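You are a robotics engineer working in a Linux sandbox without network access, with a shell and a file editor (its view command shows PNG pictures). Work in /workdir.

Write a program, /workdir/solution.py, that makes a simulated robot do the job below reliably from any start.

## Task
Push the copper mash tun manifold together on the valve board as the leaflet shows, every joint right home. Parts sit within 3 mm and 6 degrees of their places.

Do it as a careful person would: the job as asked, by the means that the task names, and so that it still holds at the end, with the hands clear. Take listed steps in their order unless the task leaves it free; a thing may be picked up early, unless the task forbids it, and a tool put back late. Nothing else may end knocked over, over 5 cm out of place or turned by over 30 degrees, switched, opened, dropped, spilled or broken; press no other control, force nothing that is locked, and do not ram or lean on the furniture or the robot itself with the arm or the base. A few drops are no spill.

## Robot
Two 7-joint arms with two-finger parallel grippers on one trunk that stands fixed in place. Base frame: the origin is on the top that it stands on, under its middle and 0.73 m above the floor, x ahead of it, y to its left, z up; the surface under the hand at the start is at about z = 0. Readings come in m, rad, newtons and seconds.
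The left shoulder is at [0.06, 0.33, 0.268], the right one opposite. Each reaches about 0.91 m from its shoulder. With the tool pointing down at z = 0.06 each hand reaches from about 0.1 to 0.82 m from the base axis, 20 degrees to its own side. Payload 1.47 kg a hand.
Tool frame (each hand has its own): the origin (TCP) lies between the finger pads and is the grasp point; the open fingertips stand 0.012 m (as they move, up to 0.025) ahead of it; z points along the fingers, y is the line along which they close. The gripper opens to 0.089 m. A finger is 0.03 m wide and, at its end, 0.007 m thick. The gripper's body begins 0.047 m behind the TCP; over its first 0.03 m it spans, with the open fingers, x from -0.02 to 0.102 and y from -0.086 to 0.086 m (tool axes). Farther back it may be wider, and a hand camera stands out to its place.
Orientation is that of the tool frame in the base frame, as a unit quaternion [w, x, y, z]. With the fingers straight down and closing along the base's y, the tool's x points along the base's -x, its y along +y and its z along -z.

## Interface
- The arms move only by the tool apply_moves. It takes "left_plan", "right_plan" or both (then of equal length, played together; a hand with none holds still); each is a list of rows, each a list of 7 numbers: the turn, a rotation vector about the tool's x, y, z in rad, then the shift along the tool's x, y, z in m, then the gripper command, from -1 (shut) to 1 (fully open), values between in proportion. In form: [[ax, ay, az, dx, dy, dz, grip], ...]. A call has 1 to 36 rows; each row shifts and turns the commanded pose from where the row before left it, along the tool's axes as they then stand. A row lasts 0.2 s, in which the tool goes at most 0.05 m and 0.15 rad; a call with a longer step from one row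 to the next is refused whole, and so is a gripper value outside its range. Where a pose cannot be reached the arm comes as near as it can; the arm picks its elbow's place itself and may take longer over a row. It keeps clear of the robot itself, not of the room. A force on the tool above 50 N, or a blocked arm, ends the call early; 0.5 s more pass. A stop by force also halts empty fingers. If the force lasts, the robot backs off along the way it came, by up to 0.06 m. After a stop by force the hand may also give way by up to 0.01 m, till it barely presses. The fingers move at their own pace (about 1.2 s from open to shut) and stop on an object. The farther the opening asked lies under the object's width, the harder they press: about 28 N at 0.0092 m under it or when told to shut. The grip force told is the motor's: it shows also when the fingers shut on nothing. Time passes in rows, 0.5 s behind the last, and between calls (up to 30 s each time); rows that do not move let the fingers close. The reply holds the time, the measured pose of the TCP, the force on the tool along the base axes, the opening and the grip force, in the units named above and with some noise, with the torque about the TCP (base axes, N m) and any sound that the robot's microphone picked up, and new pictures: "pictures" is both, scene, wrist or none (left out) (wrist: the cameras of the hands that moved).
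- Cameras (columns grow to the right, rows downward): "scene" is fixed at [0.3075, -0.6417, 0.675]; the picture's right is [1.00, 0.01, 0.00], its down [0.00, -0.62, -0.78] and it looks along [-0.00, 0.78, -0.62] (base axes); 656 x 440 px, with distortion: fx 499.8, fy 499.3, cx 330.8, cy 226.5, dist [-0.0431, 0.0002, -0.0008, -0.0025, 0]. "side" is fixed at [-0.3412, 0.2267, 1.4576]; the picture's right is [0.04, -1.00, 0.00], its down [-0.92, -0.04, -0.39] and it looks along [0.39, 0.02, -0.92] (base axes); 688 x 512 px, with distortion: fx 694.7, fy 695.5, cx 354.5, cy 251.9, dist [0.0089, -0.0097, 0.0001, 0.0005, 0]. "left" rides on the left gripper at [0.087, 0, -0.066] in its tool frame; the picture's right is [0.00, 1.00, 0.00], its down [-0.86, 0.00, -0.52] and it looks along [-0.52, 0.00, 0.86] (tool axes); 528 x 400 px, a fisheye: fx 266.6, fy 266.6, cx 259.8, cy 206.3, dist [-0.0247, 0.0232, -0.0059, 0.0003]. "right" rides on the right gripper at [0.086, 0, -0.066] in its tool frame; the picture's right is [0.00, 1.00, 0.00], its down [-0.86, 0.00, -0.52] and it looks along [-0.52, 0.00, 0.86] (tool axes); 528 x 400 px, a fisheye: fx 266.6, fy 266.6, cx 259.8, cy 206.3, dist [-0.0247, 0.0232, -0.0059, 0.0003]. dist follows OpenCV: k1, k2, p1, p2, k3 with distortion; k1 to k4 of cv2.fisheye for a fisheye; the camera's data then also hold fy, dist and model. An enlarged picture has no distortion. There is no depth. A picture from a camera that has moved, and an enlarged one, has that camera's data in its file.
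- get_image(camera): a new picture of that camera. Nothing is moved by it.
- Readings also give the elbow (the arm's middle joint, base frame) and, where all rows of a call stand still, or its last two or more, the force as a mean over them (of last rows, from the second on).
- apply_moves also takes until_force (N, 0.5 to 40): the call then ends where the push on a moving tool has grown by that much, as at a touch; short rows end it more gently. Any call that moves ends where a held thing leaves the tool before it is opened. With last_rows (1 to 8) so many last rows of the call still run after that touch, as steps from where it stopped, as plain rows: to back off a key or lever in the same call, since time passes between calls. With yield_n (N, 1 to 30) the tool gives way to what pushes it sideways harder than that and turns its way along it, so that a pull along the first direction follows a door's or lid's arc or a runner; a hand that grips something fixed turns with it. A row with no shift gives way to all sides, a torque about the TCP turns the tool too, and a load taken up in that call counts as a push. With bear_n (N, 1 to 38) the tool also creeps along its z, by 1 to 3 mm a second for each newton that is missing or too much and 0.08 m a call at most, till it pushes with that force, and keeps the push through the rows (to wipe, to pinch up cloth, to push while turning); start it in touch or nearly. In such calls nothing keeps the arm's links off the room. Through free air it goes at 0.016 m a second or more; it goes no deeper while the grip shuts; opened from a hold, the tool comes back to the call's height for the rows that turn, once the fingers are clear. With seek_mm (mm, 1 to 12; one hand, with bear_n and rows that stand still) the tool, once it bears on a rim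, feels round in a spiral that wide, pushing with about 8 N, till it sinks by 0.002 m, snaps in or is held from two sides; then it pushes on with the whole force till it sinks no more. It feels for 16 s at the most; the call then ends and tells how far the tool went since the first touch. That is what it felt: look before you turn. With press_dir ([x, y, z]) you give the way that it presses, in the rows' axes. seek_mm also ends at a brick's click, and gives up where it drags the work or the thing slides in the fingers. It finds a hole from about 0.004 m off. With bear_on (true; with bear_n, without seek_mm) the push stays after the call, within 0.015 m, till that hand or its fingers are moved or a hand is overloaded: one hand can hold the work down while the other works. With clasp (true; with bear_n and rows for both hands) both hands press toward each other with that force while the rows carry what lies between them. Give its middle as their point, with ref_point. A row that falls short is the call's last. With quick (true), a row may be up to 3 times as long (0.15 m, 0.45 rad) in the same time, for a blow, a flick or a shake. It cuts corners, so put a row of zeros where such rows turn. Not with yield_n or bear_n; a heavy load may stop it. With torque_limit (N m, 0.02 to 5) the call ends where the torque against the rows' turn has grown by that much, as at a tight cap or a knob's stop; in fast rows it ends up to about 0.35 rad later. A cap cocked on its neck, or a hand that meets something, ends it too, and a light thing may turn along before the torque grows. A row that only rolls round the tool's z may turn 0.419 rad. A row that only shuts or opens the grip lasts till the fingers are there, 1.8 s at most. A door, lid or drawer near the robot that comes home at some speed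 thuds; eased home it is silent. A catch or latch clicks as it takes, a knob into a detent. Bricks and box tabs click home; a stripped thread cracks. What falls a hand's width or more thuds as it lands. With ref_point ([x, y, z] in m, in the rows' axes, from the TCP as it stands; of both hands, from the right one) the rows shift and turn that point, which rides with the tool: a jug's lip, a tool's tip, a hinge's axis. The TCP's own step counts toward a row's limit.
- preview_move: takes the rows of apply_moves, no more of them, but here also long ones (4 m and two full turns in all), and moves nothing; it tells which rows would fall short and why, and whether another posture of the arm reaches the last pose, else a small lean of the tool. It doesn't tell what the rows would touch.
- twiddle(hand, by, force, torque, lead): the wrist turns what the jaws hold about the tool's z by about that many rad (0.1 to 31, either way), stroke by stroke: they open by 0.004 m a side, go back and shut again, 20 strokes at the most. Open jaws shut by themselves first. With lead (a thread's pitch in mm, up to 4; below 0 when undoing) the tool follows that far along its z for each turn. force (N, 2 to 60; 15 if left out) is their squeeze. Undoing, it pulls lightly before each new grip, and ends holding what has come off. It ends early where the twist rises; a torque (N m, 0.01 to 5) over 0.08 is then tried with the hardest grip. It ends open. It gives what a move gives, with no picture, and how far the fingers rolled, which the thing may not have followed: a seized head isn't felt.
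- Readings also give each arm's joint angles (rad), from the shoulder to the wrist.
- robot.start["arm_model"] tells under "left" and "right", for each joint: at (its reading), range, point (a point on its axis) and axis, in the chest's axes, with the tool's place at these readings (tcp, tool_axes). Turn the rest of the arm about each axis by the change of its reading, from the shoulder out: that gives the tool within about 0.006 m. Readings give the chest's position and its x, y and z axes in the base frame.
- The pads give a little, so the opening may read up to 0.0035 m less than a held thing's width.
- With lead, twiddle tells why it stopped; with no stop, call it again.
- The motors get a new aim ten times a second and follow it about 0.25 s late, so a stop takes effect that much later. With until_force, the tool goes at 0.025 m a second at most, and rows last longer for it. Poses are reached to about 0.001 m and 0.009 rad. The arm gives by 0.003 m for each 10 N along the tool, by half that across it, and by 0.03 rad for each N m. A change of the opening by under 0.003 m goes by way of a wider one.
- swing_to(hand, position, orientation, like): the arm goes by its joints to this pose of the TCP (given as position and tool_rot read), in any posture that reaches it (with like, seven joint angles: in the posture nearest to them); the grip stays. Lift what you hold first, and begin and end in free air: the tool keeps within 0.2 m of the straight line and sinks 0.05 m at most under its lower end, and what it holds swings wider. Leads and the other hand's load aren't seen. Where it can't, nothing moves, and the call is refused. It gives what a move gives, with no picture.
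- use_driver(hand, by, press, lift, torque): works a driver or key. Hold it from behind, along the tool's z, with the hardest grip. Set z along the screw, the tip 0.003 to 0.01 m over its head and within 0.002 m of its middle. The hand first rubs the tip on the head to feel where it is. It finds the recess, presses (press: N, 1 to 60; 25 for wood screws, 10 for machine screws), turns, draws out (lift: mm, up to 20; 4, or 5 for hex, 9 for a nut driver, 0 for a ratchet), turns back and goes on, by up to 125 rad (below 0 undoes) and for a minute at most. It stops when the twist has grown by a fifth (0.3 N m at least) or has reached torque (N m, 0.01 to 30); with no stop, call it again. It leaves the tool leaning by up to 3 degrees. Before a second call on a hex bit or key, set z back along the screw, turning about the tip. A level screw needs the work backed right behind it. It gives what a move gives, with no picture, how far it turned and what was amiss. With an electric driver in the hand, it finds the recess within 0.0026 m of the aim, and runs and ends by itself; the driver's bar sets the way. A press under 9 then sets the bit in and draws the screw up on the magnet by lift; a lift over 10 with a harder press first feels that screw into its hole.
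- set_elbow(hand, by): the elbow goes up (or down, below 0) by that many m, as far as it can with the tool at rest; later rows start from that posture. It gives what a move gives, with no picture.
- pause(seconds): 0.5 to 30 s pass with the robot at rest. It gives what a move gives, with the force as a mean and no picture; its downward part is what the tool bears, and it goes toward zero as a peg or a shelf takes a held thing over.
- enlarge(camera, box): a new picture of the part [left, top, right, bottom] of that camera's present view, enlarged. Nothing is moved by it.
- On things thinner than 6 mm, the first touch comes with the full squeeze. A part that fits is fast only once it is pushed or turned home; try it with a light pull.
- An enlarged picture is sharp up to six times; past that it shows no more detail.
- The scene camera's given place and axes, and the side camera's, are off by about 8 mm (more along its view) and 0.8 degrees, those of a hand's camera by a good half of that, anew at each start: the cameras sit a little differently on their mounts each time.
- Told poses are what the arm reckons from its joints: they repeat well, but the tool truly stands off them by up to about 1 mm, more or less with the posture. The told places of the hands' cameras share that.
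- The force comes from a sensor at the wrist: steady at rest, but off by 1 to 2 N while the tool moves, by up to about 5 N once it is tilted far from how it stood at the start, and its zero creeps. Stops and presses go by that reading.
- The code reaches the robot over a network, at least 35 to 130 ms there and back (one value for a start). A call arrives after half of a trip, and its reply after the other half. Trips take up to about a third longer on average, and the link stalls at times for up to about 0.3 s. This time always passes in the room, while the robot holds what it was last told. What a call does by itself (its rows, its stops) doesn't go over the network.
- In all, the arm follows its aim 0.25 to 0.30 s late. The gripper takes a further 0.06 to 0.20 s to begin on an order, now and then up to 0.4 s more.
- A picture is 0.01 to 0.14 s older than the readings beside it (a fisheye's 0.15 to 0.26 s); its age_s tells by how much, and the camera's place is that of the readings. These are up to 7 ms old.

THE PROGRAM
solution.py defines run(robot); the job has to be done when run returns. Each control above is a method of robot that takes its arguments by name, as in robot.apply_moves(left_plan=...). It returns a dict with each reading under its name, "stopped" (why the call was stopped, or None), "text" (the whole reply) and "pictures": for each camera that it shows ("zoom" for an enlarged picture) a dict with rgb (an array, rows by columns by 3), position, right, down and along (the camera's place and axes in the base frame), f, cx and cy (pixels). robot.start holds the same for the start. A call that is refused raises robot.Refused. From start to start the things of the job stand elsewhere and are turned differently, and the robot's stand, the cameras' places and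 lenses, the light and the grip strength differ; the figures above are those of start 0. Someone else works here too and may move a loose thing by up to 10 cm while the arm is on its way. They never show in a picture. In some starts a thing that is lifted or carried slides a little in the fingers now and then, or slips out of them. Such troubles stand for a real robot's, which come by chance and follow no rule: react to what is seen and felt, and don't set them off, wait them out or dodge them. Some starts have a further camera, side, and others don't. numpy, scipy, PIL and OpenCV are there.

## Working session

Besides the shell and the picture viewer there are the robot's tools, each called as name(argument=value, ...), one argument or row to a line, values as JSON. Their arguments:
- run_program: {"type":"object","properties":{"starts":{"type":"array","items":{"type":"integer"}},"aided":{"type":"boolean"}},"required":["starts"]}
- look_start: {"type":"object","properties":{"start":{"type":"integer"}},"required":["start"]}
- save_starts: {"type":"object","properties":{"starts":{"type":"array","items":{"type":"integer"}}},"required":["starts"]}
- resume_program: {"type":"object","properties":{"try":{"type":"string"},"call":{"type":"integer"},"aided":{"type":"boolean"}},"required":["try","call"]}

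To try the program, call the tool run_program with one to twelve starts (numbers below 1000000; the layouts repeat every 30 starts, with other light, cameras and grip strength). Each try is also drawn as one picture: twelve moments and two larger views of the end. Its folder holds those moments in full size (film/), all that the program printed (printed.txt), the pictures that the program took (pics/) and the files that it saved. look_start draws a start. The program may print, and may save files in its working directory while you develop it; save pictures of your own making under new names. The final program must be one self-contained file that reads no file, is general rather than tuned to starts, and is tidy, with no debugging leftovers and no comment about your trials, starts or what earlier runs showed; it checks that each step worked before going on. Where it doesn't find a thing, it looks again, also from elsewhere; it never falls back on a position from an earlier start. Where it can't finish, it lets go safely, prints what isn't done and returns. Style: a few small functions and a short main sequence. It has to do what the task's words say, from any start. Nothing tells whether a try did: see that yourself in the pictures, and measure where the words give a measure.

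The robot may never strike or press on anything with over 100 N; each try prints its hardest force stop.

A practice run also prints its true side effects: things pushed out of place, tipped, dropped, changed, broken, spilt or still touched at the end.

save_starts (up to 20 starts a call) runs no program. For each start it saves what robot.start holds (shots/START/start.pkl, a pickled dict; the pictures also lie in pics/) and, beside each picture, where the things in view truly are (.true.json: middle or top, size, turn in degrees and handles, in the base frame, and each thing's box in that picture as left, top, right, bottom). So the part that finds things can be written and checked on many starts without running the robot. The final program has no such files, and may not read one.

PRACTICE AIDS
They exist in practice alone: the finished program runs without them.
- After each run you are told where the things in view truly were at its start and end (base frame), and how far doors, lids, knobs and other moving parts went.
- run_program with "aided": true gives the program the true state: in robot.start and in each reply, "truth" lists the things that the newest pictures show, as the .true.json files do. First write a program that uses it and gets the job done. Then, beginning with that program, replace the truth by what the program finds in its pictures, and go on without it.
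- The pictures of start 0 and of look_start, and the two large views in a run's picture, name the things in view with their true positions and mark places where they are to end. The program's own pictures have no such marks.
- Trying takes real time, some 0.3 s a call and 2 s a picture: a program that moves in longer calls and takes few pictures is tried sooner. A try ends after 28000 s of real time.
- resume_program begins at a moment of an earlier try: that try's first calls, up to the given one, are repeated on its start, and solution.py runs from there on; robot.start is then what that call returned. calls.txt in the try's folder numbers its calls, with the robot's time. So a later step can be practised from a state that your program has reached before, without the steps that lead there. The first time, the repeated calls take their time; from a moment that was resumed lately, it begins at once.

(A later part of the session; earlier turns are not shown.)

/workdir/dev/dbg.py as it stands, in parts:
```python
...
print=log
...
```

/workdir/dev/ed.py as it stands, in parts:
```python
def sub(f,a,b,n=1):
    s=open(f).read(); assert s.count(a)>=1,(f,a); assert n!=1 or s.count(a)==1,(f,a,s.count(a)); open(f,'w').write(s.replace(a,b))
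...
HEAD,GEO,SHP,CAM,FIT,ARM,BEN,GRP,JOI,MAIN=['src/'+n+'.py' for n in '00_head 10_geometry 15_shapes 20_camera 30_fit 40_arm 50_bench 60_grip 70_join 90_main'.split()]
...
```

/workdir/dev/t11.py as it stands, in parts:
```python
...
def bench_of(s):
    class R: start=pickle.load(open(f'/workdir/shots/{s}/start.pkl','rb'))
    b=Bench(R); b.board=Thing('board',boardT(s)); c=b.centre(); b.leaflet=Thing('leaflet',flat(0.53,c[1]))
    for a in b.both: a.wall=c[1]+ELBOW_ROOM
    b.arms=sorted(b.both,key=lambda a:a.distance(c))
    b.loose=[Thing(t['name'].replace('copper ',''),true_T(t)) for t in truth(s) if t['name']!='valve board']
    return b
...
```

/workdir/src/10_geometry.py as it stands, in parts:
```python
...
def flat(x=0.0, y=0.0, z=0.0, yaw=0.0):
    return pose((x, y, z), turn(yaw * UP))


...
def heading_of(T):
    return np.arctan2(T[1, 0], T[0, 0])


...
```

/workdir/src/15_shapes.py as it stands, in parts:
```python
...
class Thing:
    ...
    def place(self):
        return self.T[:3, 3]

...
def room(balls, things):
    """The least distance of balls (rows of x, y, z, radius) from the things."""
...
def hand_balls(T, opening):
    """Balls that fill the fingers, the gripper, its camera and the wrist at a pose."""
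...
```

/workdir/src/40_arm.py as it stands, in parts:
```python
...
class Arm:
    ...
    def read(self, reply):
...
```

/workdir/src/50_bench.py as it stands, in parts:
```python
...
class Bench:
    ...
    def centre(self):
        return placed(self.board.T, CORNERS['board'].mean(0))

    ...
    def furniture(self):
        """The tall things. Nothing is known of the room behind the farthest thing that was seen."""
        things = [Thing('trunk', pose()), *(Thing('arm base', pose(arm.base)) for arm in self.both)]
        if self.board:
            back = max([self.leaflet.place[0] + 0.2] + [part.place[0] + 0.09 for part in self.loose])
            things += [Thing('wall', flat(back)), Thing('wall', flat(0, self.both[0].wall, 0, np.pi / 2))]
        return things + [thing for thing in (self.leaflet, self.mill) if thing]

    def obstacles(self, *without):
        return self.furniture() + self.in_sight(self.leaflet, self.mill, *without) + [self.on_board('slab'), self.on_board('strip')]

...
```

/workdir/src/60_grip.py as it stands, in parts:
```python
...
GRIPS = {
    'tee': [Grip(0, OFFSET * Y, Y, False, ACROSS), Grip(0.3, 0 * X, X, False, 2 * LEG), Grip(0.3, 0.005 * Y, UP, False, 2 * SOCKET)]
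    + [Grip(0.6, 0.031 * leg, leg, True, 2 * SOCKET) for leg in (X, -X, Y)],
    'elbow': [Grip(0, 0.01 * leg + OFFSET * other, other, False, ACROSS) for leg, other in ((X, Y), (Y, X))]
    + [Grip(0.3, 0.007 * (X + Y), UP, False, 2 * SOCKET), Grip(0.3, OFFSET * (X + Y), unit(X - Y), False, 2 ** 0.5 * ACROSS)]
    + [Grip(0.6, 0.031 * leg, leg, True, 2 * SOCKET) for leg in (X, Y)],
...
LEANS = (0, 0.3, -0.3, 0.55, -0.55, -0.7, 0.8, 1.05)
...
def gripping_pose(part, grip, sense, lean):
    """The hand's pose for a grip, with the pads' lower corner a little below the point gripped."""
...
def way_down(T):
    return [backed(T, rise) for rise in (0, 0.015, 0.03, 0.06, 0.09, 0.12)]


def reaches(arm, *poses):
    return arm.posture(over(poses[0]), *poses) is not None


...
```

```bash
cd /workdir && cat src/60*.py src/70*.py
```

```text
# ---------------------------------------------------------------- gripping and moving parts
# A grip closes at a point of the part, either square to a round leg or along a fixed axis.
# Each part's first grip is the one that leaves its joint free.

Grip = namedtuple('Grip', 'cost point axis round width')
ACROSS, OFFSET = LEG + SOCKET, (LEG - SOCKET) / 2
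GRIPS = {
    'tee': [Grip(0, OFFSET * Y, Y, False, ACROSS), Grip(0.3, 0 * X, X, False, 2 * LEG), Grip(0.3, 0.005 * Y, UP, False, 2 * SOCKET)]
    + [Grip(0.6, 0.031 * leg, leg, True, 2 * SOCKET) for leg in (X, -X, Y)],
    'elbow': [Grip(0, 0.01 * leg + OFFSET * other, other, False, ACROSS) for leg, other in ((X, Y), (Y, X))]
    + [Grip(0.3, 0.007 * (X + Y), UP, False, 2 * SOCKET), Grip(0.3, OFFSET * (X + Y), unit(X - Y), False, 2 ** 0.5 * ACROSS)]
    + [Grip(0.6, 0.031 * leg, leg, True, 2 * SOCKET) for leg in (X, Y)],
    'short pipe': [Grip(20 * abs(at), at * X, X, True, 2 * PIPE) for at in (-0.012, 0, 0.012, -0.024, 0.024)]
    + [Grip(0.4 + 30 * abs(at), at * Y, X, False, 0.0456) for at in (0, 0.008, -0.008)],
    'drilled pipe': [Grip(10 * abs(at), at * X, X, True, 2 * PIPE) for at in (0.03, 0, -0.03, 0.05, -0.05, 0.07, -0.07)],
    'stop end': [Grip(40 * abs(at), at * X, X, True, 2 * SOCKET) for at in (0, 0.008, -0.008)]
    + [Grip(0.4 + 30 * abs(at), at * Y, X, False, 0.0216) for at in (0, 0.008, -0.008)],
}
LEANS = (0, 0.3, -0.3, 0.55, -0.55, -0.7, 0.8, 1.05)
Hold = namedtuple('Hold', 'cost arm T width opening')


def gripping_pose(part, grip, sense, lean):
    """The hand's pose for a grip, with the pads' lower corner a little below the point gripped."""
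    axis = part.T[:3, :3] @ grip.axis
    y = sense * (unit(np.cross(UP + 1e-6 * Y, axis)) if grip.round else axis)
    z = unit(y * y[2] - UP)
    R = np.column_stack([np.cross(y, z), y, z]) @ turn(lean * Y)
    depth = 0.0085 if part.kind in FITTINGS or lean else 0.0075
    inward = min(0.015, 0.5 * depth / max(abs(np.sin(lean)), 1e-6))
    on_pad = (np.sign(lean) * (inward - 0.015), 0, fingertip(grip.width) - (depth - inward * abs(np.sin(lean))) / np.cos(lean))
    return pose(placed(part.T, grip.point) - R @ on_pad, R)


def way_down(T):
    return [backed(T, rise) for rise in (0, 0.015, 0.03, 0.06, 0.09, 0.12)]


def reaches(arm, *poses):
    return arm.posture(over(poses[0]), *poses) is not None


def holds(bench, part, grips, leans, *without):
    """The ways in which a hand can come down on a part and grip it, the best first."""
    things, options = bench.obstacles(part, *without), []
    floor = Thing('table', flat(z=max(0, placed(part.T, CORNERS[part.kind])[:, 2].min() - 0.001)))
    for grip, sense, lean in product(grips, (1, -1), leans):
        if not grip.round and abs(part.T[2, :3] @ grip.axis) > 0.6:
            continue
        T = gripping_pose(part, grip, sense, lean)
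        for spare in (0.012, 0.006):
            free = min(room(hand_balls(S, grip.width + spare), things) for S in way_down(T))
            if free > 0.001 and room(hand_balls(T, grip.width + spare), [floor, part]) > 0.001:
                cost = grip.cost + 0.8 * abs(lean) + 2 * abs(T[2, 1]) + 0.002 / spare + 0.002 / free
                options += [Hold(cost + bench.strain(arm, T) + bench.setbacks(arm, over(T)), arm, T, grip.width, grip.width + spare)
                            for arm in bench.arms]
                break
    return (hold for hold in sorted(options, key=lambda hold: hold.cost) if reaches(hold.arm, hold.T))


def make_sure(arm, *poses):
    if not arm.follows(*poses):
        raise OutOfReach(f'the {arm.name} arm would meet the robot itself')


def descend(arm, T, feeling=True):
    if arm.move(T, **({'until_force': 6} if feeling else {})) or not arm.is_at(T):
        raise Trouble('the hand met something on its way down')


def grasp(bench, part, hold):
    """Grip a part after a last look at it, and note how it sits in the hand."""
    arm, relative, on_board = hold.arm, inv(part.T) @ hold.T, bench.above_board(part.place)
    bench.travel(arm, over(hold.T))
    bench.misses.append((arm, over(hold.T)))
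    if on_board:
        bench.track_board(arm)
    arm.grip = 2 * hold.opening / FULL_OPENING - 1
    make_sure(arm, hold.T)
    arm.grip = 2 * max(hold.opening, 0.05) / FULL_OPENING - 1
    descend(arm, backed(hold.T, 0.05), feeling=not on_board)
    if not confirmed(part, arm.zoom(part.place, 2 * SPAN[part.kind] + 0.03), bench.in_sight()):
        raise Trouble(f'the {part.kind} has moved')
    arm.jaws(hold.opening)
    T = part.T @ relative
    arm.creep(backed(T, 0.024), step=0.01)
    arm.creep(T, step=0.004, until_force=5)
    if apart(arm.now, T) > (0.003 if on_board else 0.006):       # a tray's edge leaves room for a shallow grip
        raise Trouble('a finger landed on something')
    arm.jaws(hold.width - 0.012)
    off = inv(T) @ arm.now       # the jaws centre the part between them; the rest of the arm's error stays
    off = pose(off[:3, 3] * (1, 0, 1), turn(angles(off[:3, :3]) * Y))
    arm.width, arm.origin = hold.width, arm.now
    if not arm.holds():
        arm.let_go()
        raise Trouble(f'the fingers missed the {part.kind}')
    arm.cargo = Thing(part.kind, inv(relative @ off))


def release(bench, arm):
    """Let go of the cargo where it is and draw back."""
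    bench.loose += arm.carried()
    arm.let_go()


def pick_up(bench, part, hold):
    """Grip a loose part and raise it a little, unless something holds it down."""
    arm = hold.arm
    grasp(bench, part, hold)
    bench.loose.remove(part)
    arm.creep(backed(arm.origin, 0.004))
    if arm.move(backed(arm.origin, 0.02), step=0.005, until_force=5):
        arm.move(arm.origin, step=0.004)
        release(bench, arm)
        raise Trouble('the part does not come up with the hand')


def carry(bench, arm, goal):
    """Take the cargo to a pose, low and at an easy pace where the way allows, so that a fall would do no harm."""
    things, ends = bench.obstacles(), [arm.now, goal]
    hang = max(T[2, 3] - arm.balls(T)[:, 2:].dot((1, -1)).min() for T in ends)
    for height in hang + np.array([0.062, 0.09, 0.13]):
        start, end = (backed(T, max(height - T[2, 3], 0)) for T in ends)
        path = [at_height(T, height) for T in arm.route(end, joints=arm.solve(start, arm.joints)) or ()]
        sweep = (between(*pair, share) for pair in pairwise([start] + path) for share in (0.25, 0.5, 0.75, 1))
        free = path and all(room(arm.balls(T), things) > 0.004 for T in sweep)
        if free and arm.posture(*path) is not None and arm.follows(start, *path, goal):
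            if arm.move(start) or arm.move(*path, step=0.035) or not arm.is_at(path[-1]):
                raise Trouble(f'the {arm.name} hand was held up on its way')
            break
    else:
        bench.travel(arm, over(goal))
        make_sure(arm, goal)
    descend(arm, goal)


def resting_places(bench, part, number):
    """Free places on the board where a part can lie flat till its step comes, the nearest to its seat first."""
    things, places = [thing for thing in bench.obstacles(part) if thing.kind not in ('slab', 'strip')], []
    seat, sooner = bench.seat(number), [step for step in bench.missing() if step < number]
    for x, y, yaw in grid([*np.arange(-6, 1) * PITCH / 2, 0.047, 0.08, 0.115], (0.062, 0.115, 0.155), circle(4)):
        T = bench.board.T @ flat(x, y, RADIUS[part.kind], yaw)
        balls = part_balls(part.kind, T)
        free = room(balls, things) > 0.01 and not any(bench.in_the_way(Thing(part.kind, T), step) for step in sooner)
        if free and room(balls * (1, 1, 0, 0), [bench.on_board('strip', -BOARD_TOP)]) > 0.004:
            places.append((3 * apart(T, seat) + 0.4 * angle_between(T, seat), Thing(part.kind, T)))
    return [place for _, place in sorted(places, key=lambda place: place[0])]


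def laying_pose(bench, part, hold, rest):
    """The hand's pose that lays a held part at a pose of rest, and how far the part then drops; or None."""
    relative = inv(part.T) @ hold.T
    bottom = part_balls(part.kind, rest)[:, 2].min()
    lowest = min(bottom, hand_balls(rest @ relative, hold.opening)[:, 2:].dot((1, -1)).min())
    T = shifted(rest @ relative, (BOARD_TOP - lowest) * UP)
    if T[2, 2] > -0.42 or not reaches(hold.arm, T):
        return None
    things = [thing for thing in bench.obstacles(part) if thing.kind != 'slab']
    balls = [np.vstack([hand_balls(S, hold.opening), part_balls(part.kind, S @ inv(relative))]) for S in way_down(T)]
    return (T, bottom - lowest) if min(room(each, things) for each in balls) > 0.003 else None


def plan_fetch(bench, part, number):
    """The best grip on a part and the hand's pose that lays it flat where it can be taken to its seat; or None.

    A part that stands or leans may be let go with a share of its tilt left, so that it topples flat.
    """
    places, options = resting_places(bench, part, number), []
    onward = cache(lambda place: getattr(plan_join(bench, place, number, part), 'cost', 5))
    hinge = part.tilt * unit(np.cross(UP, part.T[:3, 2])) @ part.T[:3, :3]
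    for hold in islice(holds(bench, part, GRIPS[part.kind], LEANS), 24):
        for share, place in product((0, 0.3, 0.6) if part.tilt > 0.3 else (0,), places):
            cost = hold.cost + 3 * share * part.tilt
            if any(option[0] < cost + 1.4 for option in options):
                break
            if laying := laying_pose(bench, part, hold, place.T @ pose(rotation=turn(share * hinge))):
                T, drop = laying
                options.append((cost + 300 * drop + bench.setbacks(hold.arm, over(T)) + onward(place), hold, T))
    return min(options, key=lambda option: option[0])[1:] if options else None


def fetch(bench, part, hold, T):
    """Carry a part to the board and lay it down there."""
    arm = hold.arm
    pick_up(bench, part, hold)
    carry(bench, arm, backed(T, 0.015))
    arm.move(shifted(T, -0.008 * UP), step=0.002, until_force=3)
    release(bench, arm)


def put_back(bench, arm):
    """Set the cargo down where it came from, or else right below the hand; feel the way in either case."""
    with suppress(Trouble):
        carry(bench, arm, backed(arm.origin, 0.015))
    with suppress(Trouble):
        home = arm.is_at(backed(arm.origin, 0.015))
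        arm.move(shifted(arm.origin, -0.003 * UP) if home else at_height(arm.now, 0.02), step=0.003, until_force=4)
    release(bench, arm)


def pushing_pose(part, way, heading, lean):
    """Shut fingers just behind a part, with their tips at the height of its middle."""
    T = hand_pose((0, 0, 0), heading, lean)
    balls = hand_balls(T, 0)[:, :3]
    tips = balls[balls[:, 2] < balls[:, 2].min() + 0.012]
    T = shifted(T, part.place - (*tips.mean(0)[:2], tips[:, 2].min() + 0.001))
    behind = (placed(part.T, CORNERS[part.kind]) @ way).min() - ((tips + T[:3, 3]) @ way).max()
    return shifted(T, (behind - 0.006) * way)


def plan_shove(bench, part):
    """An arm and its path that push a part out to where it can be gripped, by the shortest free way; or None."""
    things, shares = bench.obstacles(part), np.linspace(0, 1, 7)
    snug = min(room(part_balls(part.kind, part.T), things), 0) - 0.001
    for length, bearing in product((0.025, 0.05, 0.09, 0.13), heading_of(part.T) + circle(8)):
        way = turn(bearing * UP) @ X
        end = Thing(part.kind, shifted(part.T, length * way))
        if (not 0.08 < end.place[0] < 0.55
                or any(room(part_balls(part.kind, between(part.T, end.T, share)), things) < snug for share in shares)
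                or all(hold.cost > 1.6 for hold in holds(bench, end, GRIPS[part.kind], LEANS, part))):
            continue
        for aside, lean, skew, side in product((0, 0.007, -0.007), LEANS[:-1], (0, 0.25, -0.25, 0.5, -0.5), circle(4)):
            start = shifted(pushing_pose(part, way, bearing + side + skew, lean), aside * np.cross(UP, way))
            goal = shifted(start, (length + 0.006) * way)
            path = way_down(start) + [between(start, goal, share) for share in shares] + way_down(goal)
            for arm in bench.arms if all(room(hand_balls(T, 0), things) > 0.002 for T in path) else ():
                if not bench.setbacks(arm, over(start)) and reaches(arm, start, goal):
                    return arm, start, goal
    return None


def shove(bench, part, arm, start, goal):
    """Push a part along the table with shut fingers."""
    way = unit((goal - start)[:3, 3])
    bench.travel(arm, over(start))
    bench.misses.append((arm, over(start)))
    arm.jaws(0)
    make_sure(arm, start, goal)
    descend(arm, start)
    arm.move(goal, step=0.004, until_force=8)
    part.T = shifted(part.T, max((arm.now - start)[:3, 3] @ way - 0.006, 0) * way)
    clear = shifted(arm.aim, -0.004 * way)
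    arm.move(clear, over(clear))
    arm.jaws(0.05)


# ---------------------------------------------------------------- joining

# A joint has little play, so the part comes at it askew, hooks its leading edge and then straightens.
# Rows: how far its nose is past the mouth (mm), how far aside (mm), how far turned (degrees).
HOOK = np.array([(-8, 3, 20), (-3.6, 3, 20), (-1.6, 2.5, 20), (-1.6, -1.4, 20), (1.6, -1.4, 12), (4.6, -0.7, 0), (8, 0, 0)])
Joining = namedtuple('Joining', 'cost lie hold side')
SAG = pose((0, 0, -0.0004), turn(-0.047 * Y))       # of a short pipe that is held at one end only


def mouth_of(bench, number):
    """Where the joint for a step begins, as its host truly lies; its axes are those of the step's seat."""
    step = STEPS[number]
    mouth = step.seat @ flat(nose(step.kind) - DEPTH)
    host = bench.fitted[step.host].T @ inv(STEPS[step.host].seat) if step.host in bench.fitted else bench.board.T
    return flat(*(host @ mouth)[:2, 3], BOARD_TOP + mouth[2, 3], heading_of(bench.seat(number)))


def standoff(bench, number):
    """Where a part is held while it is measured against its joint."""
    return mouth_of(bench, number) @ flat(-0.016 - nose(STEPS[number].kind), 0, 0.012)


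def entry(bench, number, side):
    """The poses that take a part into its joint's mouth."""
    kind, mouth = STEPS[number].kind, mouth_of(bench, number)
    aside = side if kind.endswith('pipe') else -side
    return [mouth @ flat(past, aside * off, 0, side * yaw) @ flat(-nose(kind)) for past, off, yaw in HOOK * (1e-3, 1e-3, np.pi / 180)]


def plan_join(bench, part, number, *without):
    """For a part that lies on the board: which way round it goes in, the grip, and the side to come from; or None."""
    seat, things, options = bench.seat(number), bench.obstacles(part, *without), []
    others = [thing for thing in bench.in_sight(part, bench.fitted.get(STEPS[number].host), *without) if thing.kind != 'stub']
    leeway = {side: min(room(part_balls(part.kind, T), others) for T in entry(bench, number, side)) for side in (1, -1)}
    sides = [side for side in sorted(leeway, key=lambda side: -min(leeway[side], 0.01)) if leeway[side] > 0.002]
    for lie in part.lies():
        for hold in holds(bench, Thing(part.kind, lie), GRIPS[part.kind][:1], (0, 0.25, 0.5, -0.25), part, *without):
            relative = inv(lie) @ hold.T
            blind = 0.8 * (relative[0, 0] < 0) - 2 * min(hold.T[2, 0], 0)      # the camera had better see the joint
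            cost = hold.cost + bench.strain(hold.arm, seat @ relative) + blind + 0.1 * angle_between(lie, seat)
            for side in sides if all(cost < option.cost for option in options) else ():
                poses = [T @ relative for T in [standoff(bench, number), *entry(bench, number, side), seat]]
                if min(room(hand_balls(T, hold.opening), things) for T in poses) > 0.0015 and reaches(hold.arm, *poses):
                    options.append(Joining(cost, lie, hold, side))
                    break
    return options[-1] if options else None


def line_up(bench, arm, number):
    """Hold the cargo before its joint and measure both in one picture, unless the cargo hides the joint."""
    carry(bench, arm, backed(standoff(bench, number) @ inv(arm.cargo.T), 0.008))
    arm.creep(standoff(bench, number) @ inv(arm.cargo.T), step=0.01)
    view, part = arm.zoom(mouth_of(bench, number)[:3, 3], 0.13), arm.carried()[0]
    if not confirmed(part, view, bench.in_sight(), SLIDING) or apart(part.T, arm.carried()[0].T) > 0.0025:
        raise Trouble(f'the {part.kind} has slid in the fingers')
    host = bench.fitted.get(STEPS[number].host) or bench.on_board('stub', AXIS)
    if arm.cargo.T[0, 0] > 0 and not confirmed(host, view, bench.in_sight() + [part], astray=0.006):
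        raise Trouble('the joint is not where it should be')


def hook_in(bench, arm, number, side):
    """Feel the cargo into its joint. Where it catches, back out the same way."""
    path = [T @ inv(arm.cargo.T) for T in entry(bench, number, side)]
    arm.creep(shifted(path[0], 0.004 * UP), step=0.004)
    arm.creep(path[0])
    if arm.creep(*path[1:], step=0.0012, until_force=6):
        reached = min(range(len(path)), key=lambda i: apart(path[i], arm.now))
        arm.move(*path[max(reached - 1, 0)::-1], step=0.002)
        raise Trouble(f'the {arm.cargo.kind} catches on the rim')


def push_home(bench, arm, number):
    """Push the cargo along its seat's line to the end of its joint, let go, and measure how it lies."""
    seat, anchor = bench.seat(number), STEPS[number].anchor
    try:
        arm.ease_to(seat @ flat(max(bench.drift(anchor) @ seat[:3, 0], 0)) @ inv(arm.cargo.T), until_force=6)
    finally:
        part = arm.carried()[0]
        bench.fitted[number] = Thing(part.kind, flat(*part.place[:2], seat[2, 3], heading_of(part.T)))
        arm.let_go()
    if part.kind == 'short pipe':
        bench.fitted[number].T = bench.fitted[number].T @ SAG
    if anchor >= 0:
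        bench.measure(anchor)
    bench.measure(number)


def join(bench, part, number, joining):
    """Take a part from the board and push it onto its joint."""
    arm, part.T = joining.hold.arm, joining.lie
    if number > 0 and part.T[:3, 0] @ joining.hold.T[:3, 0] < 0:
        bench.measure(STEPS[number].host)
    pick_up(bench, part, joining.hold)
    line_up(bench, arm, number)
    hook_in(bench, arm, number, joining.side)
    push_home(bench, arm, number)


def put_right(bench, number, tolerance):
    """Measure a fitted part; if it is off, take hold of it where it lies and push it home. Tells whether it was off."""
    bench.measure(number)
    if bench.fault(number) < tolerance:
        return False
    part = bench.fitted[number]
    grips = GRIPS[part.kind][-1:] if part.kind in FITTINGS else GRIPS[part.kind][:1]
    pipes = [other for other in bench.fitted.values() if other.kind.endswith('pipe')]
    hold = next(holds(bench, part, grips, (0, 0.25, -0.25, 0.5), *pipes), None)
    if not hold:
        raise Trouble(f'no grip on a fitted {part.kind} is free')
    grasp(bench, part, hold)
    push_home(bench, hold.arm, number)
    return True
```

```bash
cd /workdir && cat src/90*.py dev/dbg.py dev/mk.sh dev/ed.py
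```

```text
# ---------------------------------------------------------------- the job

ATTEMPTS, BUMPS = 25, 3             # without a further part being fitted; in all
ROUGH, FINE = 0.003, 0.0015         # the faults that are put up with on the way and at the end


def next_part(bench, number):
    """The loose part for a step that is nearest to hand; the table is searched anew if none is known."""
    kind, seat = STEPS[number].kind, bench.seat(number)
    for x, shift in ((0.33, 0), (0.25, 0.1), (0.42, -0.1), (None, None)):
        if parts := [part for part in bench.loose if part.kind == kind]:
            return min(parts, key=lambda part: apart(part.T, seat) - bench.above_board(part.place) + 0.2 * bench.tries(part))
        if x:
            bench.survey(x, shift)
    raise Trouble(f'no loose {kind} is in sight')


def bring_on(bench, sought, number):
    """Bring a part one stage on toward a step's seat: out into the open, onto the board, or into its joint."""
    part, due = bench.examine(sought), number == bench.missing()[0]
    if not part:
        print(f'The {sought.kind} is not where it was seen.')
        if bench.tries(sought) == 1:
            bench.scan(0.3, sought.place[1])
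    elif joined := due and [T for T in part.lies() if bench.in_joint(number, T)]:
        bench.loose.remove(part)
        bench.fitted[number] = Thing(part.kind, flat(*part.place[:2], bench.seat(number)[2, 3], heading_of(joined[0])))
    elif way := due and bench.lies_ready(part) and plan_join(bench, part, number):
        join(bench, part, number, way)
    elif way := plan_fetch(bench, part, number):
        fetch(bench, part, *way)
    elif way := plan_shove(bench, part):
        shove(bench, part, *way)
    else:
        raise OutOfReach(f'no grip on the {part.kind} is free')


def advance(bench, attempts):
    """Do the next thing that the manifold needs. Tells whether it is whole and was found true all over."""
    missing = bench.missing()
    if not missing:
        return not any([put_right(bench, number, FINE + 0.0001 * min(attempts, 5)) for number in bench.telling()])
    if crooked := [number for number in bench.telling() if bench.fault(number) > ROUGH]:
        put_right(bench, crooked[0], ROUGH)
        return False
    part = next_part(bench, missing[0])
    strays = [other for other in bench.loose if other is not part and bench.in_the_way(other, missing[0])]
    if strays:
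        bring_on(bench, strays[0], max((step for step in missing if STEPS[step].kind == strays[0].kind), default=missing[-1]))
    else:
        bring_on(bench, part, missing[0])
    return False


def empty_hand(bench, arm):
    """Set down what a hand still holds after a setback."""
    cargo, arm.cargo = arm.cargo, None
    if cargo:
        arm.move(arm.aim, arm.aim, arm.aim)
        if arm.holds():
            arm.cargo = cargo
            put_back(bench, arm)
        else:
            arm.let_go()


def recover(bench):
    """After a setback, look afresh at everything near the place where it happened."""
    place = bench.busy.now[:3, 3]
    at_board = bench.above_board(place, 0.025)
    empty_hand(bench, bench.busy)
    if at_board:
        bench.find_board()
    bench.scan(0.33, place[1])
    for number in bench.telling() if at_board else ():
        bench.measure(number)


def prepare(bench):
    bench.leaflet = find_leaflet(bench.find_board(), bench.centre())
    bench.arms = sorted(bench.arms, key=lambda arm: arm.distance(bench.centre()))
    for arm in bench.both:
        arm.wall = bench.centre()[1] + ELBOW_ROOM
    bench.calibrate(bench.arms[0])
    try:
        bench.calibrate(bench.arms[1])
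    except Trouble:
        bench.arms = bench.arms[:1]
    bench.survey()


def assemble(bench):
    most, attempts = 0, 0
    while attempts < ATTEMPTS and sum(arm.bumps for arm in bench.both) < BUMPS:
        try:
            if advance(bench, attempts):
                return
        except Trouble as trouble:
            print(f'With {len(bench.fitted)} parts fitted: {trouble}.')
            with suppress(Trouble):
                recover(bench)
        attempts += 1
        if len(bench.fitted) > most:
            most, attempts, bench.misses, bench.visits = len(bench.fitted), 0, [], []
    raise Trouble('the next part could not be fitted' if most < len(STEPS) else 'the manifold could not be set true')


def run(robot):
    bench = Bench(robot)
    try:
        prepare(bench)
        assemble(bench)
        print('The manifold is together, with every part measured at its place.')
    except (Trouble, robot.Refused) as trouble:
        print(f'Not done: {trouble}. {len(bench.fitted)} of {len(STEPS)} parts are fitted.')
    for arm in bench.both:
        with suppress(Trouble, robot.Refused):
            empty_hand(bench, arm)
            bench.park(arm)

# ================= dev wrapper
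import pickle,time,os,traceback,builtins
np.set_printoptions(precision=4,suppress=True,linewidth=200)
D=dict(t=0,truth=[],n=0,calls=0,t0=time.time())
def log(*a):
    with open('log.txt','a') as f: builtins.print(f"[{D['calls']} {D['t']:.0f}s]",*a,file=f)
print=log
def mm(v): return np.round(np.asarray(v)*1e3,1)
class Spy:
    def __init__(s,r): s._r=r; s.start=r.start; s.Refused=r.Refused; s.note(r.start); D['start']=r.start
    def note(s,r):
        D['t']=r.get('time',D['t']); t=r.get('truth')
        if t: D['truth']=t.get('things',t) if isinstance(t,dict) else t
        for t in D['truth']:
            if t['name']=='valve board': D['board']=true_T(t)
    def __getattr__(s,n):
        f=getattr(s._r,n)
        def g(**k):
            D['calls']+=1
            try: r=f(**k)
            except s.Refused as e: log('  REFUSED',n,str(e)[:200]); raise
            s.note(r)
            if r.get('stopped'): log('  stop:',r['stopped'].replace('apply_moves stopped','').replace('the force on the tool changed by as much as was asked','FORCE').split(';')[0][:110])
            return r
        return g
def true_T(t):
    kind=t['name'].replace('copper ',''); yaw=t['yaw']+{'tee':180,'elbow':180,'short pipe':0,'valve board':180}.get(kind,90)
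    T=flat(*t['centre'],np.radians(yaw))
    if kind=='valve board': return at_height(T,BOARD_TOP)@flat(0.0546,-0.0796)
    return T@flat(-0.00875*(kind=='elbow'),-0.00875*(kind in FITTINGS))
def versus(p):
    c=placed(p.T,(0.00875*(p.kind=='elbow'),0.00875*(p.kind in FITTINGS),0))
    if not D['truth']: return ''
    t=min(D['truth'],key=lambda t:norm(np.array(t['centre'])-c))
    return f"| {t['name']} err {mm(c-t['centre'])} dyaw {(np.degrees(heading_of(p.T)-heading_of(true_T(t)))+180)%360-180:.1f} ttilt {t['tilt']}"
def show(p): return f"{p.kind} {p.place.round(4)} yaw {np.degrees(heading_of(p.T)):.0f} tilt {np.degrees(p.tilt):.1f} q {getattr(p,'quality',0):.2f} {versus(p)}" if p else None
def draw(v,things,tag):
    im=v.rgb[...,::-1].copy()
    for t in things:
        p,n=v.outline(t.solids(),[],0.005 if t.kind=='board' else 0.001)
        for x,y in v.pixels(p): cv2.circle(im,(int(x*16),int(y*16)),10,(0,255,0),-1,cv2.LINE_AA,4)
    os.makedirs('dbg',exist_ok=True); cv2.imwrite(f"dbg/{D['calls']:04d}_{tag}.jpg",im)
def wrap(owner,name,after):
    f=owner[name] if isinstance(owner,dict) else getattr(owner,name)
    def g(*a,**k):
        t=time.process_time(); r=f(*a,**k); after(r,time.process_time()-t,*a,**k); return r
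    owner.__setitem__(name,g) if isinstance(owner,dict) else setattr(owner,name,g)
def _rec(r,dt,views,point,reach,others):
    if r or dt>0.1: log(f'  recognise{len(views)} {dt:.1f}s',show(r) or point.round(3))
    if len(views)>1 or (not r and dt>0.1): draw(views[0],[r] if r else [],'rec')
    if len(views)>1 and (not r or r.quality<0.75): pickle.dump(([{k:x for k,x in v.__dict__.items() if k not in('logs','redness','brightness','blind')} for v in views],point,reach,[(o.kind,o.T) for o in others]),open(f"dbg/{D['calls']:04d}_rec.pkl",'wb'))
wrap(globals(),'recognise',_rec)
def _cal(r,dt,b,arm):
    t=[t for t in D['truth'] if t['name']=='valve board']
    log('calibrated',arm.name,mm(arm.mount),'board',b.board.place,np.degrees(heading_of(b.board.T)).round(2),'err',t and mm(b.board.place-true_T(t[0])[:3,3]),'leaflet',b.leaflet.place)
wrap(Bench,'calibrate',_cal)
def _fly(r,dt,b,arm,goal):
    q=arm.posture(goal)
    if q is not None and np.abs(q-arm.joints).max()>0.25: log('  posture differs',arm.name,q.round(2),arm.joints.round(2))
wrap(Bench,'fly',_fly)
def _con(r,dt,thing,view,others,*a,**k):
    t=Thing(thing.kind,thing.T); g,n=refine(t,[view],PLANAR,[o for o in others if o is not thing],(0.8,))[0]
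    log('  confirmed',r,thing.kind,f'{g*1e3:.0f}/{n*1e3:.0f} {dt:.1f}s',versus(thing) if thing.kind in PARTS else '')
    if not r or g<0.7*n: draw(view,[thing],'con_'+thing.kind[:4])
wrap(globals(),'confirmed',_con)
def board_truth():
    return D.get('board')
def table(b):
    B=board_truth(); out=[]
    if B is not None: B=flat(*placed(B,(-0.0546,0.0796,0)),heading_of(b.board.T))@flat(0.0546,-0.0796)
    for n,p in sorted(b.fitted.items()):
        if n not in b.telling(): continue
        t=min(D['truth'],key=lambda t:apart(true_T(t),p.T)) if D['truth'] else None
        s=f"{n}:{mm(b.drift(n)@b.board.T[:3,:2])}"
        if t and B is not None and apart(true_T(t),p.T)<0.012:
            s+=f"T{mm((inv(B)@true_T(t)-STEPS[n].seat)[:2,3])}"
        out.append(s)
    return ' '.join(out).replace('[ ','[').replace('  ',' ')
def checkpoint(b):
    arms={a.name:{k:v for k,v in a.__dict__.items() if k not in('robot','fisheye','cargo')} for a in b.both}
    th=lambda t:(t.kind,t.T)
    os.makedirs('ck',exist_ok=True)
    pickle.dump(dict(arms=arms,order=[a.name for a in b.arms],board=th(b.board),leaflet=th(b.leaflet),mill=b.mill and th(b.mill),loose=[th(t) for t in b.loose],fitted={n:th(t) for n,t in b.fitted.items()},start=D['start'],calls=D['calls']),open(f"ck/{D['calls']}.pkl",'wb'))
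def _join(r,dt,b,part,n,j): log('JOINED',n,j.hold.arm.name,j.side,round(j.cost,2),table(b)); checkpoint(b)
wrap(globals(),'join',_join)
def _fetch(r,dt,b,part,hold,T): log('FETCHED',part.kind,(inv(b.board.T)@b.loose[-1].T)[:3,3]); checkpoint(b)
wrap(globals(),'fetch',_fetch)
wrap(globals(),'plan_fetch',lambda r,dt,b,part,n:log(f'  plan {dt:.1f}s',r and f'{r[0].arm.name} cost {r[0].cost:.2f} w {r[0].width:.3f} z {r[0].T[:3,2].round(2)} lay z {r[1][:3,2].round(2)}'))
wrap(globals(),'shove',lambda r,dt,b,part,arm,s,g:log('SHOVED',arm.name,part.kind,part.place,(g-s)[:3,3],s[:3,2]))
def _prep(r,dt,b): log('PREPARED',[a.name for a in b.arms],len(b.loose),'mill',b.mill and (b.mill.place-b.centre()).round(3)); checkpoint(b)
wrap(globals(),'prepare',_prep)
if 'RESUME' in globals():
    ck=pickle.load(open(RESUME,'rb')); _init=Bench.__init__
    def init(b,robot):
        now=robot.start; robot.start=ck['start']; _init(b,robot); robot.start=now; D['start']=ck['start']; D['calls']=ck['calls']
        for a in b.both: a.__dict__.update(ck['arms'][a.name]); a.still=False
        b.arms=[a for n in ck['order'] for a in b.both if a.name==n]
        b.board,b.leaflet=Thing(*ck['board']),Thing(*ck['leaflet']); b.mill=ck.get('mill') and Thing(*ck['mill']); b.loose=[Thing(*t) for t in ck['loose']]; b.fitted={n:Thing(*t) for n,t in ck['fitted'].items()}
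    Bench.__init__=init; prepare=lambda b:None
def _pr(r,dt,b,n,tol):
    if r: log('ADJUSTED',n,'fault',mm(b.fault(n)),table(b)); checkpoint(b)
wrap(globals(),'put_right',_pr)
wrap(Bench,'measure',lambda r,dt,b,n:log('  measured',n,mm(b.drift(n)@b.board.T[:3,:2]),'fault',mm(b.fault(n)),b.busy.name))
def _car(r,dt,b,arm,goal):
    q=arm.posture(arm.now)
    log(f'  carried {dt:.1f}s','' if q is None or np.abs(q-arm.joints).max()<0.3 else f'posture differs {q.round(2)} {arm.joints.round(2)}')
wrap(globals(),'carry',_car)
def _asm(r,dt,b):
    log('FINISHED',table(b))
    B=board_truth()
    if B is not None:
        B=flat(*placed(B,(-0.0546,0.0796,0)),heading_of(b.board.T))@flat(0.0546,-0.0796); b.busy.robot.get_image(camera='scene')
        E=[(min(apart(true_T(t),B@s.seat) for t in D['truth'] if t['name'].endswith(s.kind))) for s in STEPS]
        log('TRUE errors',mm(E),'worst',mm(max(E)))
wrap(globals(),'assemble',_asm)
def _creep(r,dt,arm,*poses,**k):
    if arm.cargo and k.get('until_force'): log('    creep miss',mm((inv(poses[-1])@arm.now)[:3,3]),'F',(arm.now[:3,:3].T@arm.force).round(1))
wrap(Arm,'creep',_creep)
_run=run
def run(robot):
    try: _run(Spy(robot))
    except Exception: log(traceback.format_exc())
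    log('END real',round(time.time()-D['t0']),'cpu',round(time.process_time()))
cd /workdir; cat src/[0-9]*.py $* dev/dbg.py > solution.py; python3 -m py_compile solution.py
def sub(f,a,b,n=1):
    s=open(f).read(); assert s.count(a)>=1,(f,a); assert n!=1 or s.count(a)==1,(f,a,s.count(a)); open(f,'w').write(s.replace(a,b))
def cut(f,start,end,new):
    s=open(f).read(); i=s.index(start); j=s.index(end,i+1) if end else len(s); open(f,'w').write(s[:i]+new+s[j:])
HEAD,GEO,SHP,CAM,FIT,ARM,BEN,GRP,JOI,MAIN=['src/'+n+'.py' for n in '00_head 10_geometry 15_shapes 20_camera 30_fit 40_arm 50_bench 60_grip 70_join 90_main'.split()]
DBG='dev/dbg.py'
```

```bash
cd /workdir && python3 - <<'E'
exec(open('dev/ed.py').read())
sub(BEN,"        if self.board:\n            back","        if self.leaflet:\n            back")
E
sh dev/mk.sh; cat dev/t13.py dev/t11.py; timeout 500 python3 dev/t13.py 8 9 2>&1 | tail -40
```

```text
exec(open('/workdir/dev/t11.py').read().split("if __name__")[0])
for s in map(int,sys.argv[1:]) if sys.argv[1:] else range(20):
    b=bench_of(s); worst=0
    for n,step in enumerate(STEPS):
        p=min((p for p in b.loose if p.kind==step.kind),key=lambda p:norm(p.place-b.centre()))
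        t=time.time(); w=plan_fetch(b,p,n); dt=time.time()-t; worst=max(worst,dt)
        if w:
            place=Thing(p.kind,w[1]@inv(w[0].T)@p.T); j=plan_join(b,place,n,p); loc=inv(b.board.T)@place.T
        if not w or not j or w[0].cost>1.3 or j.cost>1.7: print(s,n,p.kind,p.place.round(3),f'{dt:.1f}s',w and (w[0].arm.name,round(w[0].cost,2),w[0].width,loc[:2,3].round(3),round(heading_of(loc),1),j and (j.hold.arm.name,j.side,round(j.hold.cost,2),round(j.cost,2))))
        if not w: t=time.time(); v=plan_shove(b,p); print('   shove',round(time.time()-t,1),v and (v[0].name,(v[2]-v[1])[:3,3],v[1][:3,2],v[1][:3,3]))
        b.loose.remove(p); b.fitted[n]=Thing(p.kind,b.board.T@step.seat)
    print('  ',s,'worst',round(worst,1),flush=True)
exec(open('/workdir/dev/off.py').read())
def true_T(t):
    kind=t['name'].replace('copper ',''); yaw=t['yaw']+{'tee':180,'elbow':180,'short pipe':0,'valve board':180}.get(kind,90)
    T=flat(*t['centre'],np.radians(yaw))
    return T@flat(-0.00875*(kind=='elbow'),-0.00875*(kind in FITTINGS))
def bench_of(s):
    class R: start=pickle.load(open(f'/workdir/shots/{s}/start.pkl','rb'))
    b=Bench(R); b.board=Thing('board',boardT(s)); c=b.centre(); b.leaflet=Thing('leaflet',flat(0.53,c[1]))
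    for a in b.both: a.wall=c[1]+ELBOW_ROOM
    b.arms=sorted(b.both,key=lambda a:a.distance(c))
    b.loose=[Thing(t['name'].replace('copper ',''),true_T(t)) for t in truth(s) if t['name']!='valve board']
    return b
if __name__=='__main__':
  for s in range(20):
    b=bench_of(s)
    for p in b.loose:
        h=next(holds(b,p,GRIPS[p.kind],(0,0.3,-0.3,0.55,-0.55,-0.7,0.8,1.05)),None); r=min(a.distance(p.place) for a in b.both)
        if not h or h.cost>1.3 or r<0.135: print(s,len(b.loose),p.kind,p.place.round(3),'r',r.round(3),h and (h.arm.name,h.arm.distance(p.place).round(2),round(h.cost,2),'lean',np.arcsin(h.T[2,0]).round(2),'j4',h.arm.posture(h.T)[3].round(2)))
8 2 tee [ 0.06  -0.428  0.014] 0.8s ('right', np.float64(1.4), 0.0441, array([-0.113,  0.062]), np.float64(-0.0), ('right', -1, np.float64(0.63), np.float64(0.7)))
8 7 drilled pipe [ 0.368 -0.062  0.011] 0.9s None
   shove 5.6 ('right', array([ 0.056, -0.001,  0.   ]), array([-0., -0., -1.]), array([ 0.2722, -0.0603,  0.035 ]))
8 8 drilled pipe [ 0.14  -0.014  0.011] 7.7s ('right', np.float64(0.23), 0.022, array([0.08 , 0.155]), np.float64(-1.6), ('right', 1, np.float64(0.95), np.float64(1.75)))
   8 worst 7.7
9 13 stop end [0.059 0.254 0.014] 0.8s None
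   shove 6.6 None
   9 worst 0.9
```

```bash
cd /workdir && cat > dev/t21.py <<'E'
exec(open('/workdir/dev/t11.py').read().split("if __name__")[0])
b=bench_of(9)
p=min(b.loose,key=lambda p:norm(p.place[:2]-(0.059,0.254)))
print(p.kind,p.place,np.degrees(heading_of(p.T)),b.centre(),[a.name for a in b.arms])
things=b.obstacles(p)
floor = Thing('table', flat(z=0))
for grip,sense,lean in product(GRIPS[p.kind],(1,-1),LEANS):
    T=gripping_pose(p,grip,sense,lean)
    fr={}
    for th in things:
        f=min(room(hand_balls(S,grip.width+0.006),[th]) for S in way_down(T))
        if f<0.004: fr[th.kind]=round(f*1e3,1)
    if min(fr.values(),default=1)>-8: print(round(grip.cost,2),grip.round,sense,lean,T[:3,2].round(2),fr,[reaches(a,T) for a in b.both],round(room(hand_balls(T,grip.width+0.006),[floor,p])*1e3,1))
E
python3 dev/t21.py; cat shots/9/pics/*scene*.true.json | head -c 300; ls shots/9/pics
```

```text
stop end [0.059 0.254 0.014] -104.0 [0.337  0.054  0.0165] ['left', 'right']
{"time_s": 0.0, "things": [{"name": "valve board", "centre": [0.337, 0.054, 0.028], "size": [0.39, 0.224, 0.057], "yaw": -90.0, "tilt": 0, "foot_top_z": [0.0, 0.057], "box": [284, 140, 403, 275]}, {"name": "drilled pipe", "centre": [0.425, 0.552, 0.011], "size": [0.022, 0.15, 0.022], "yaw": 63.0, "t000_left.json
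000_left.png
000_left.true.json
000_right.json
000_right.png
000_right.true.json
000_scene.json
000_scene.png
000_scene.true.json
000_side.json
000_side.png
000_side.true.json
```

```bash
cd /workdir && sed -i 's/>-8: print/>-30: print/' dev/t21.py && python3 dev/t21.py | head -60; grep -n "0.076\|r=0\|probe" -l dev/*.py; tail -30 dev/e17.py; cat dev/p1.py | head -50
```

```text
stop end [0.059 0.254 0.014] -104.0 [0.337  0.054  0.0165] ['left', 'right']
0 True -1 -0.3 [ 0.07  0.29 -0.96] {'arm base': np.float64(-14.4)} [False, True] 3.0
0.32 True -1 -0.3 [ 0.07  0.29 -0.96] {'arm base': np.float64(-9.8)} [False, True] 3.0
0.32 True -1 -0.3 [ 0.07  0.29 -0.96] {'arm base': np.float64(-22.3)} [False, True] 3.0
0.32 True -1 -0.55 [ 0.13  0.51 -0.85] {'trunk': np.float64(-26.8), 'arm base': np.float64(-14.5)} [False, True] 3.0
0.4 False 1 -0.55 [-0.51  0.13 -0.85] {'arm base': np.float64(-21.6)} [False, True] 3.0
0.4 False 1 -0.7 [-0.63  0.16 -0.76] {'arm base': np.float64(-14.2)} [False, True] 3.0
0.4 False 1 1.05 [ 0.84 -0.21 -0.5 ] {'arm base': np.float64(-24.1)} [False, False] 3.0
0.4 False -1 0.55 [-0.51  0.13 -0.85] {'arm base': np.float64(-26.4)} [False, True] 3.0
0.4 False -1 0.8 [-0.7   0.17 -0.7 ] {'arm base': np.float64(-20.7)} [False, True] 3.0
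0.4 False -1 1.05 [-0.84  0.21 -0.5 ] {'arm base': np.float64(-10.4)} [False, True] 3.0
0.64 False 1 -0.55 [-0.51  0.13 -0.85] {'arm base': np.float64(-15.3)} [False, True] 3.0
0.64 False 1 -0.7 [-0.63  0.16 -0.76] {'arm base': np.float64(-9.9)} [False, True] 3.0
0.64 False 1 1.05 [ 0.84 -0.21 -0.5 ] {'arm base': np.float64(-27.3)} [False, False] 3.0
0.64 False -1 0.55 [-0.51  0.13 -0.85] {'arm base': np.float64(-26.4)} [False, True] 3.0
0.64 False -1 0.8 [-0.7   0.17 -0.7 ] {'arm base': np.float64(-15.9)} [False, True] 3.0
0.64 False -1 1.05 [-0.84  0.21 -0.5 ] {'arm base': np.float64(-8.4)} [False, True] 3.0
0.64 False 1 -0.55 [-0.51  0.13 -0.85] {'arm base': np.float64(-26.8)} [False, True] 3.0
0.64 False 1 -0.7 [-0.63  0.16 -0.76] {'arm base': np.float64(-20.5)} [False, True] 3.0
0.64 False 1 1.05 [ 0.84 -0.21 -0.5 ] {'arm base': np.float64(-19.5)} [False, False] 3.0
0.64 False -1 0.55 [-0.51  0.13 -0.85] {'arm base': np.float64(-29.4)} [False, True] 3.0
0.64 False -1 -0.7 [ 0.63 -0.16 -0.76] {'arm base': np.float64(-25.1)} [False, True] 3.0
0.64 False -1 0.8 [-0.7   0.17 -0.7 ] {'arm base': np.float64(-25.3)} [False, True] 3.0
0.64 False -1 1.05 [-0.84  0.21 -0.5 ] {'arm base': np.float64(-12.5)} [False, True] 3.0
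dev/e10.py
dev/lib1.py
_ph=push_home
def push_home(bench,arm,number):
    seat=bench.seat(number); T=seat@inv(arm.cargo.T); way=seat[:3,0]; other=bench.both[arm is bench.both[0]]
    def state(tag,r=None):
        t=min(D['truth'],key=lambda t:norm(np.array(t['centre'])-seat[:3,3]))
        print(tag,'x',mm((arm.now-T)[:3,3]@way),'F',round(arm.force@way,2),'truth',mm((true_T(t)-seat)[:3,3]@way),[k for k in (r or {}) if not k.startswith(('left','right','chest'))], (r or {}).get('sound',''))
    def step(d,n,**k):
        arm.aim=arm.now if k.pop('fresh',0) else arm.aim
        rows=arm.rows([shifted(arm.aim,d*way)],abs(d)/n+1e-9); r=arm.robot.apply_moves(**{arm.name+'_plan':rows},**k); arm.aim=shifted(arm.aim,d*way); arm.read(r)
        r2=arm.robot.pause(seconds=0.5); arm.read(r2); arm.robot.get_image(camera='scene'); return r
    P=hand_pose(placed(bench.board.T,(-0.22,0.165,0.027)),0.6*other.side*-1)
    other.swing(over(P)); other.jaws(0); other.move(P,step=0.01)
    r=other.robot.apply_moves(**{other.name+'_plan':[[0.0]*6+[-1.0]]*15},bear_n=35,bear_on=True); other.read(r); print('bear',other.force)
    state('start'); step(-(arm.now-T)[:3,3]@way-0.002,8); state('near')
    for i in range(12):
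        r=step(0.0007,2); state('push',r)
        if arm.force@way<-20: break
    print(r['text'][:1500])
    for i in range(14):
        r=step(-0.0008,2); state('pull',r)
    other.aim=other.now; other.move(over(P)); other.jaws(0.05); bench.park(other)
    arm.ease_to(T,until_force=6); _ph(bench,arm,number)
    if number==1: raise Trouble('stop')
def assemble(bench):
    while len(bench.fitted)<2:
        try: advance(bench)
        except Trouble as t:
            print(t)
            if str(t)=='stop': return
            recover(bench)


def run(robot):
    import re
    b=Bench(robot); L,R=b.both
    def limit(a,T,d):
        "how far along d the hand gets"
        lo=None; N=a.now; rows=[[*angles(N[:3,:3].T@T[:3,:3]),*(N[:3,:3].T@(T[:3,3]-N[:3,3])),a.grip]]+[[0,0,0,*(T[:3,:3].T@d*0.004),a.grip]]*35
        t=robot.preview_move(**{a.name+'_plan':np.array(rows,float).tolist()})['text']
        m=re.search(r'row (\d+): ([^;]*)',t)
        if not m: return None,t[:80]
        return shifted(T,d*0.004*(int(m[1])-2)),m[2]
    def report(tag,a,base,T,d):
        S,why=limit(a,T,d)
        if S is None: print(tag,why); return
        B=hand_balls(S,a.gap); r=norm(B[:,:2]-base[:2],axis=1)-B[:,3]; i=r.argmin()
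        print(tag,'tcp r',norm(S[:2,3]-base[:2]).round(3),'nearest',r[i].round(3),'z',B[i,2].round(3),'model',mm(b.clearance(a,S,b.furniture())),why)
    b.park(L); R.midline=-0.3
    for gap in (0.0,0.04):
        R.jaws(gap)
        for az in (0,-1.5):
          for lean,z in ((-0.55,0.028),(-0.7,0.028),(-0.7,0.07),(-0.7,0.155)):
            u=turn(az*UP)@X; T=hand_pose(R.base+0.17*u+z*UP,az,lean)
            b.fly(R,at_height(T,0.16)); report(f'own gap{gap} az{az} lean{lean} z{z}',R,R.base,T,-u)
    for az in (-1.5,-0.8):
      for h,lean in ((az,0),(az+1.57,0),(az,-0.3),(az,-0.55)):
        u=turn(az*UP)@X; T=hand_pose(L.base+0.2*u+0.16*UP,h,lean)
        try: b.fly(R,at_height(shifted(T,0.03*u),0.16))
        except Trouble: print('no',az,h,lean); continue
        for z in (0.028,0.155): report(f'other az{az} h{h:.1f} lean{lean} z{z}',R,L.base,at_height(T,z),-u)
```

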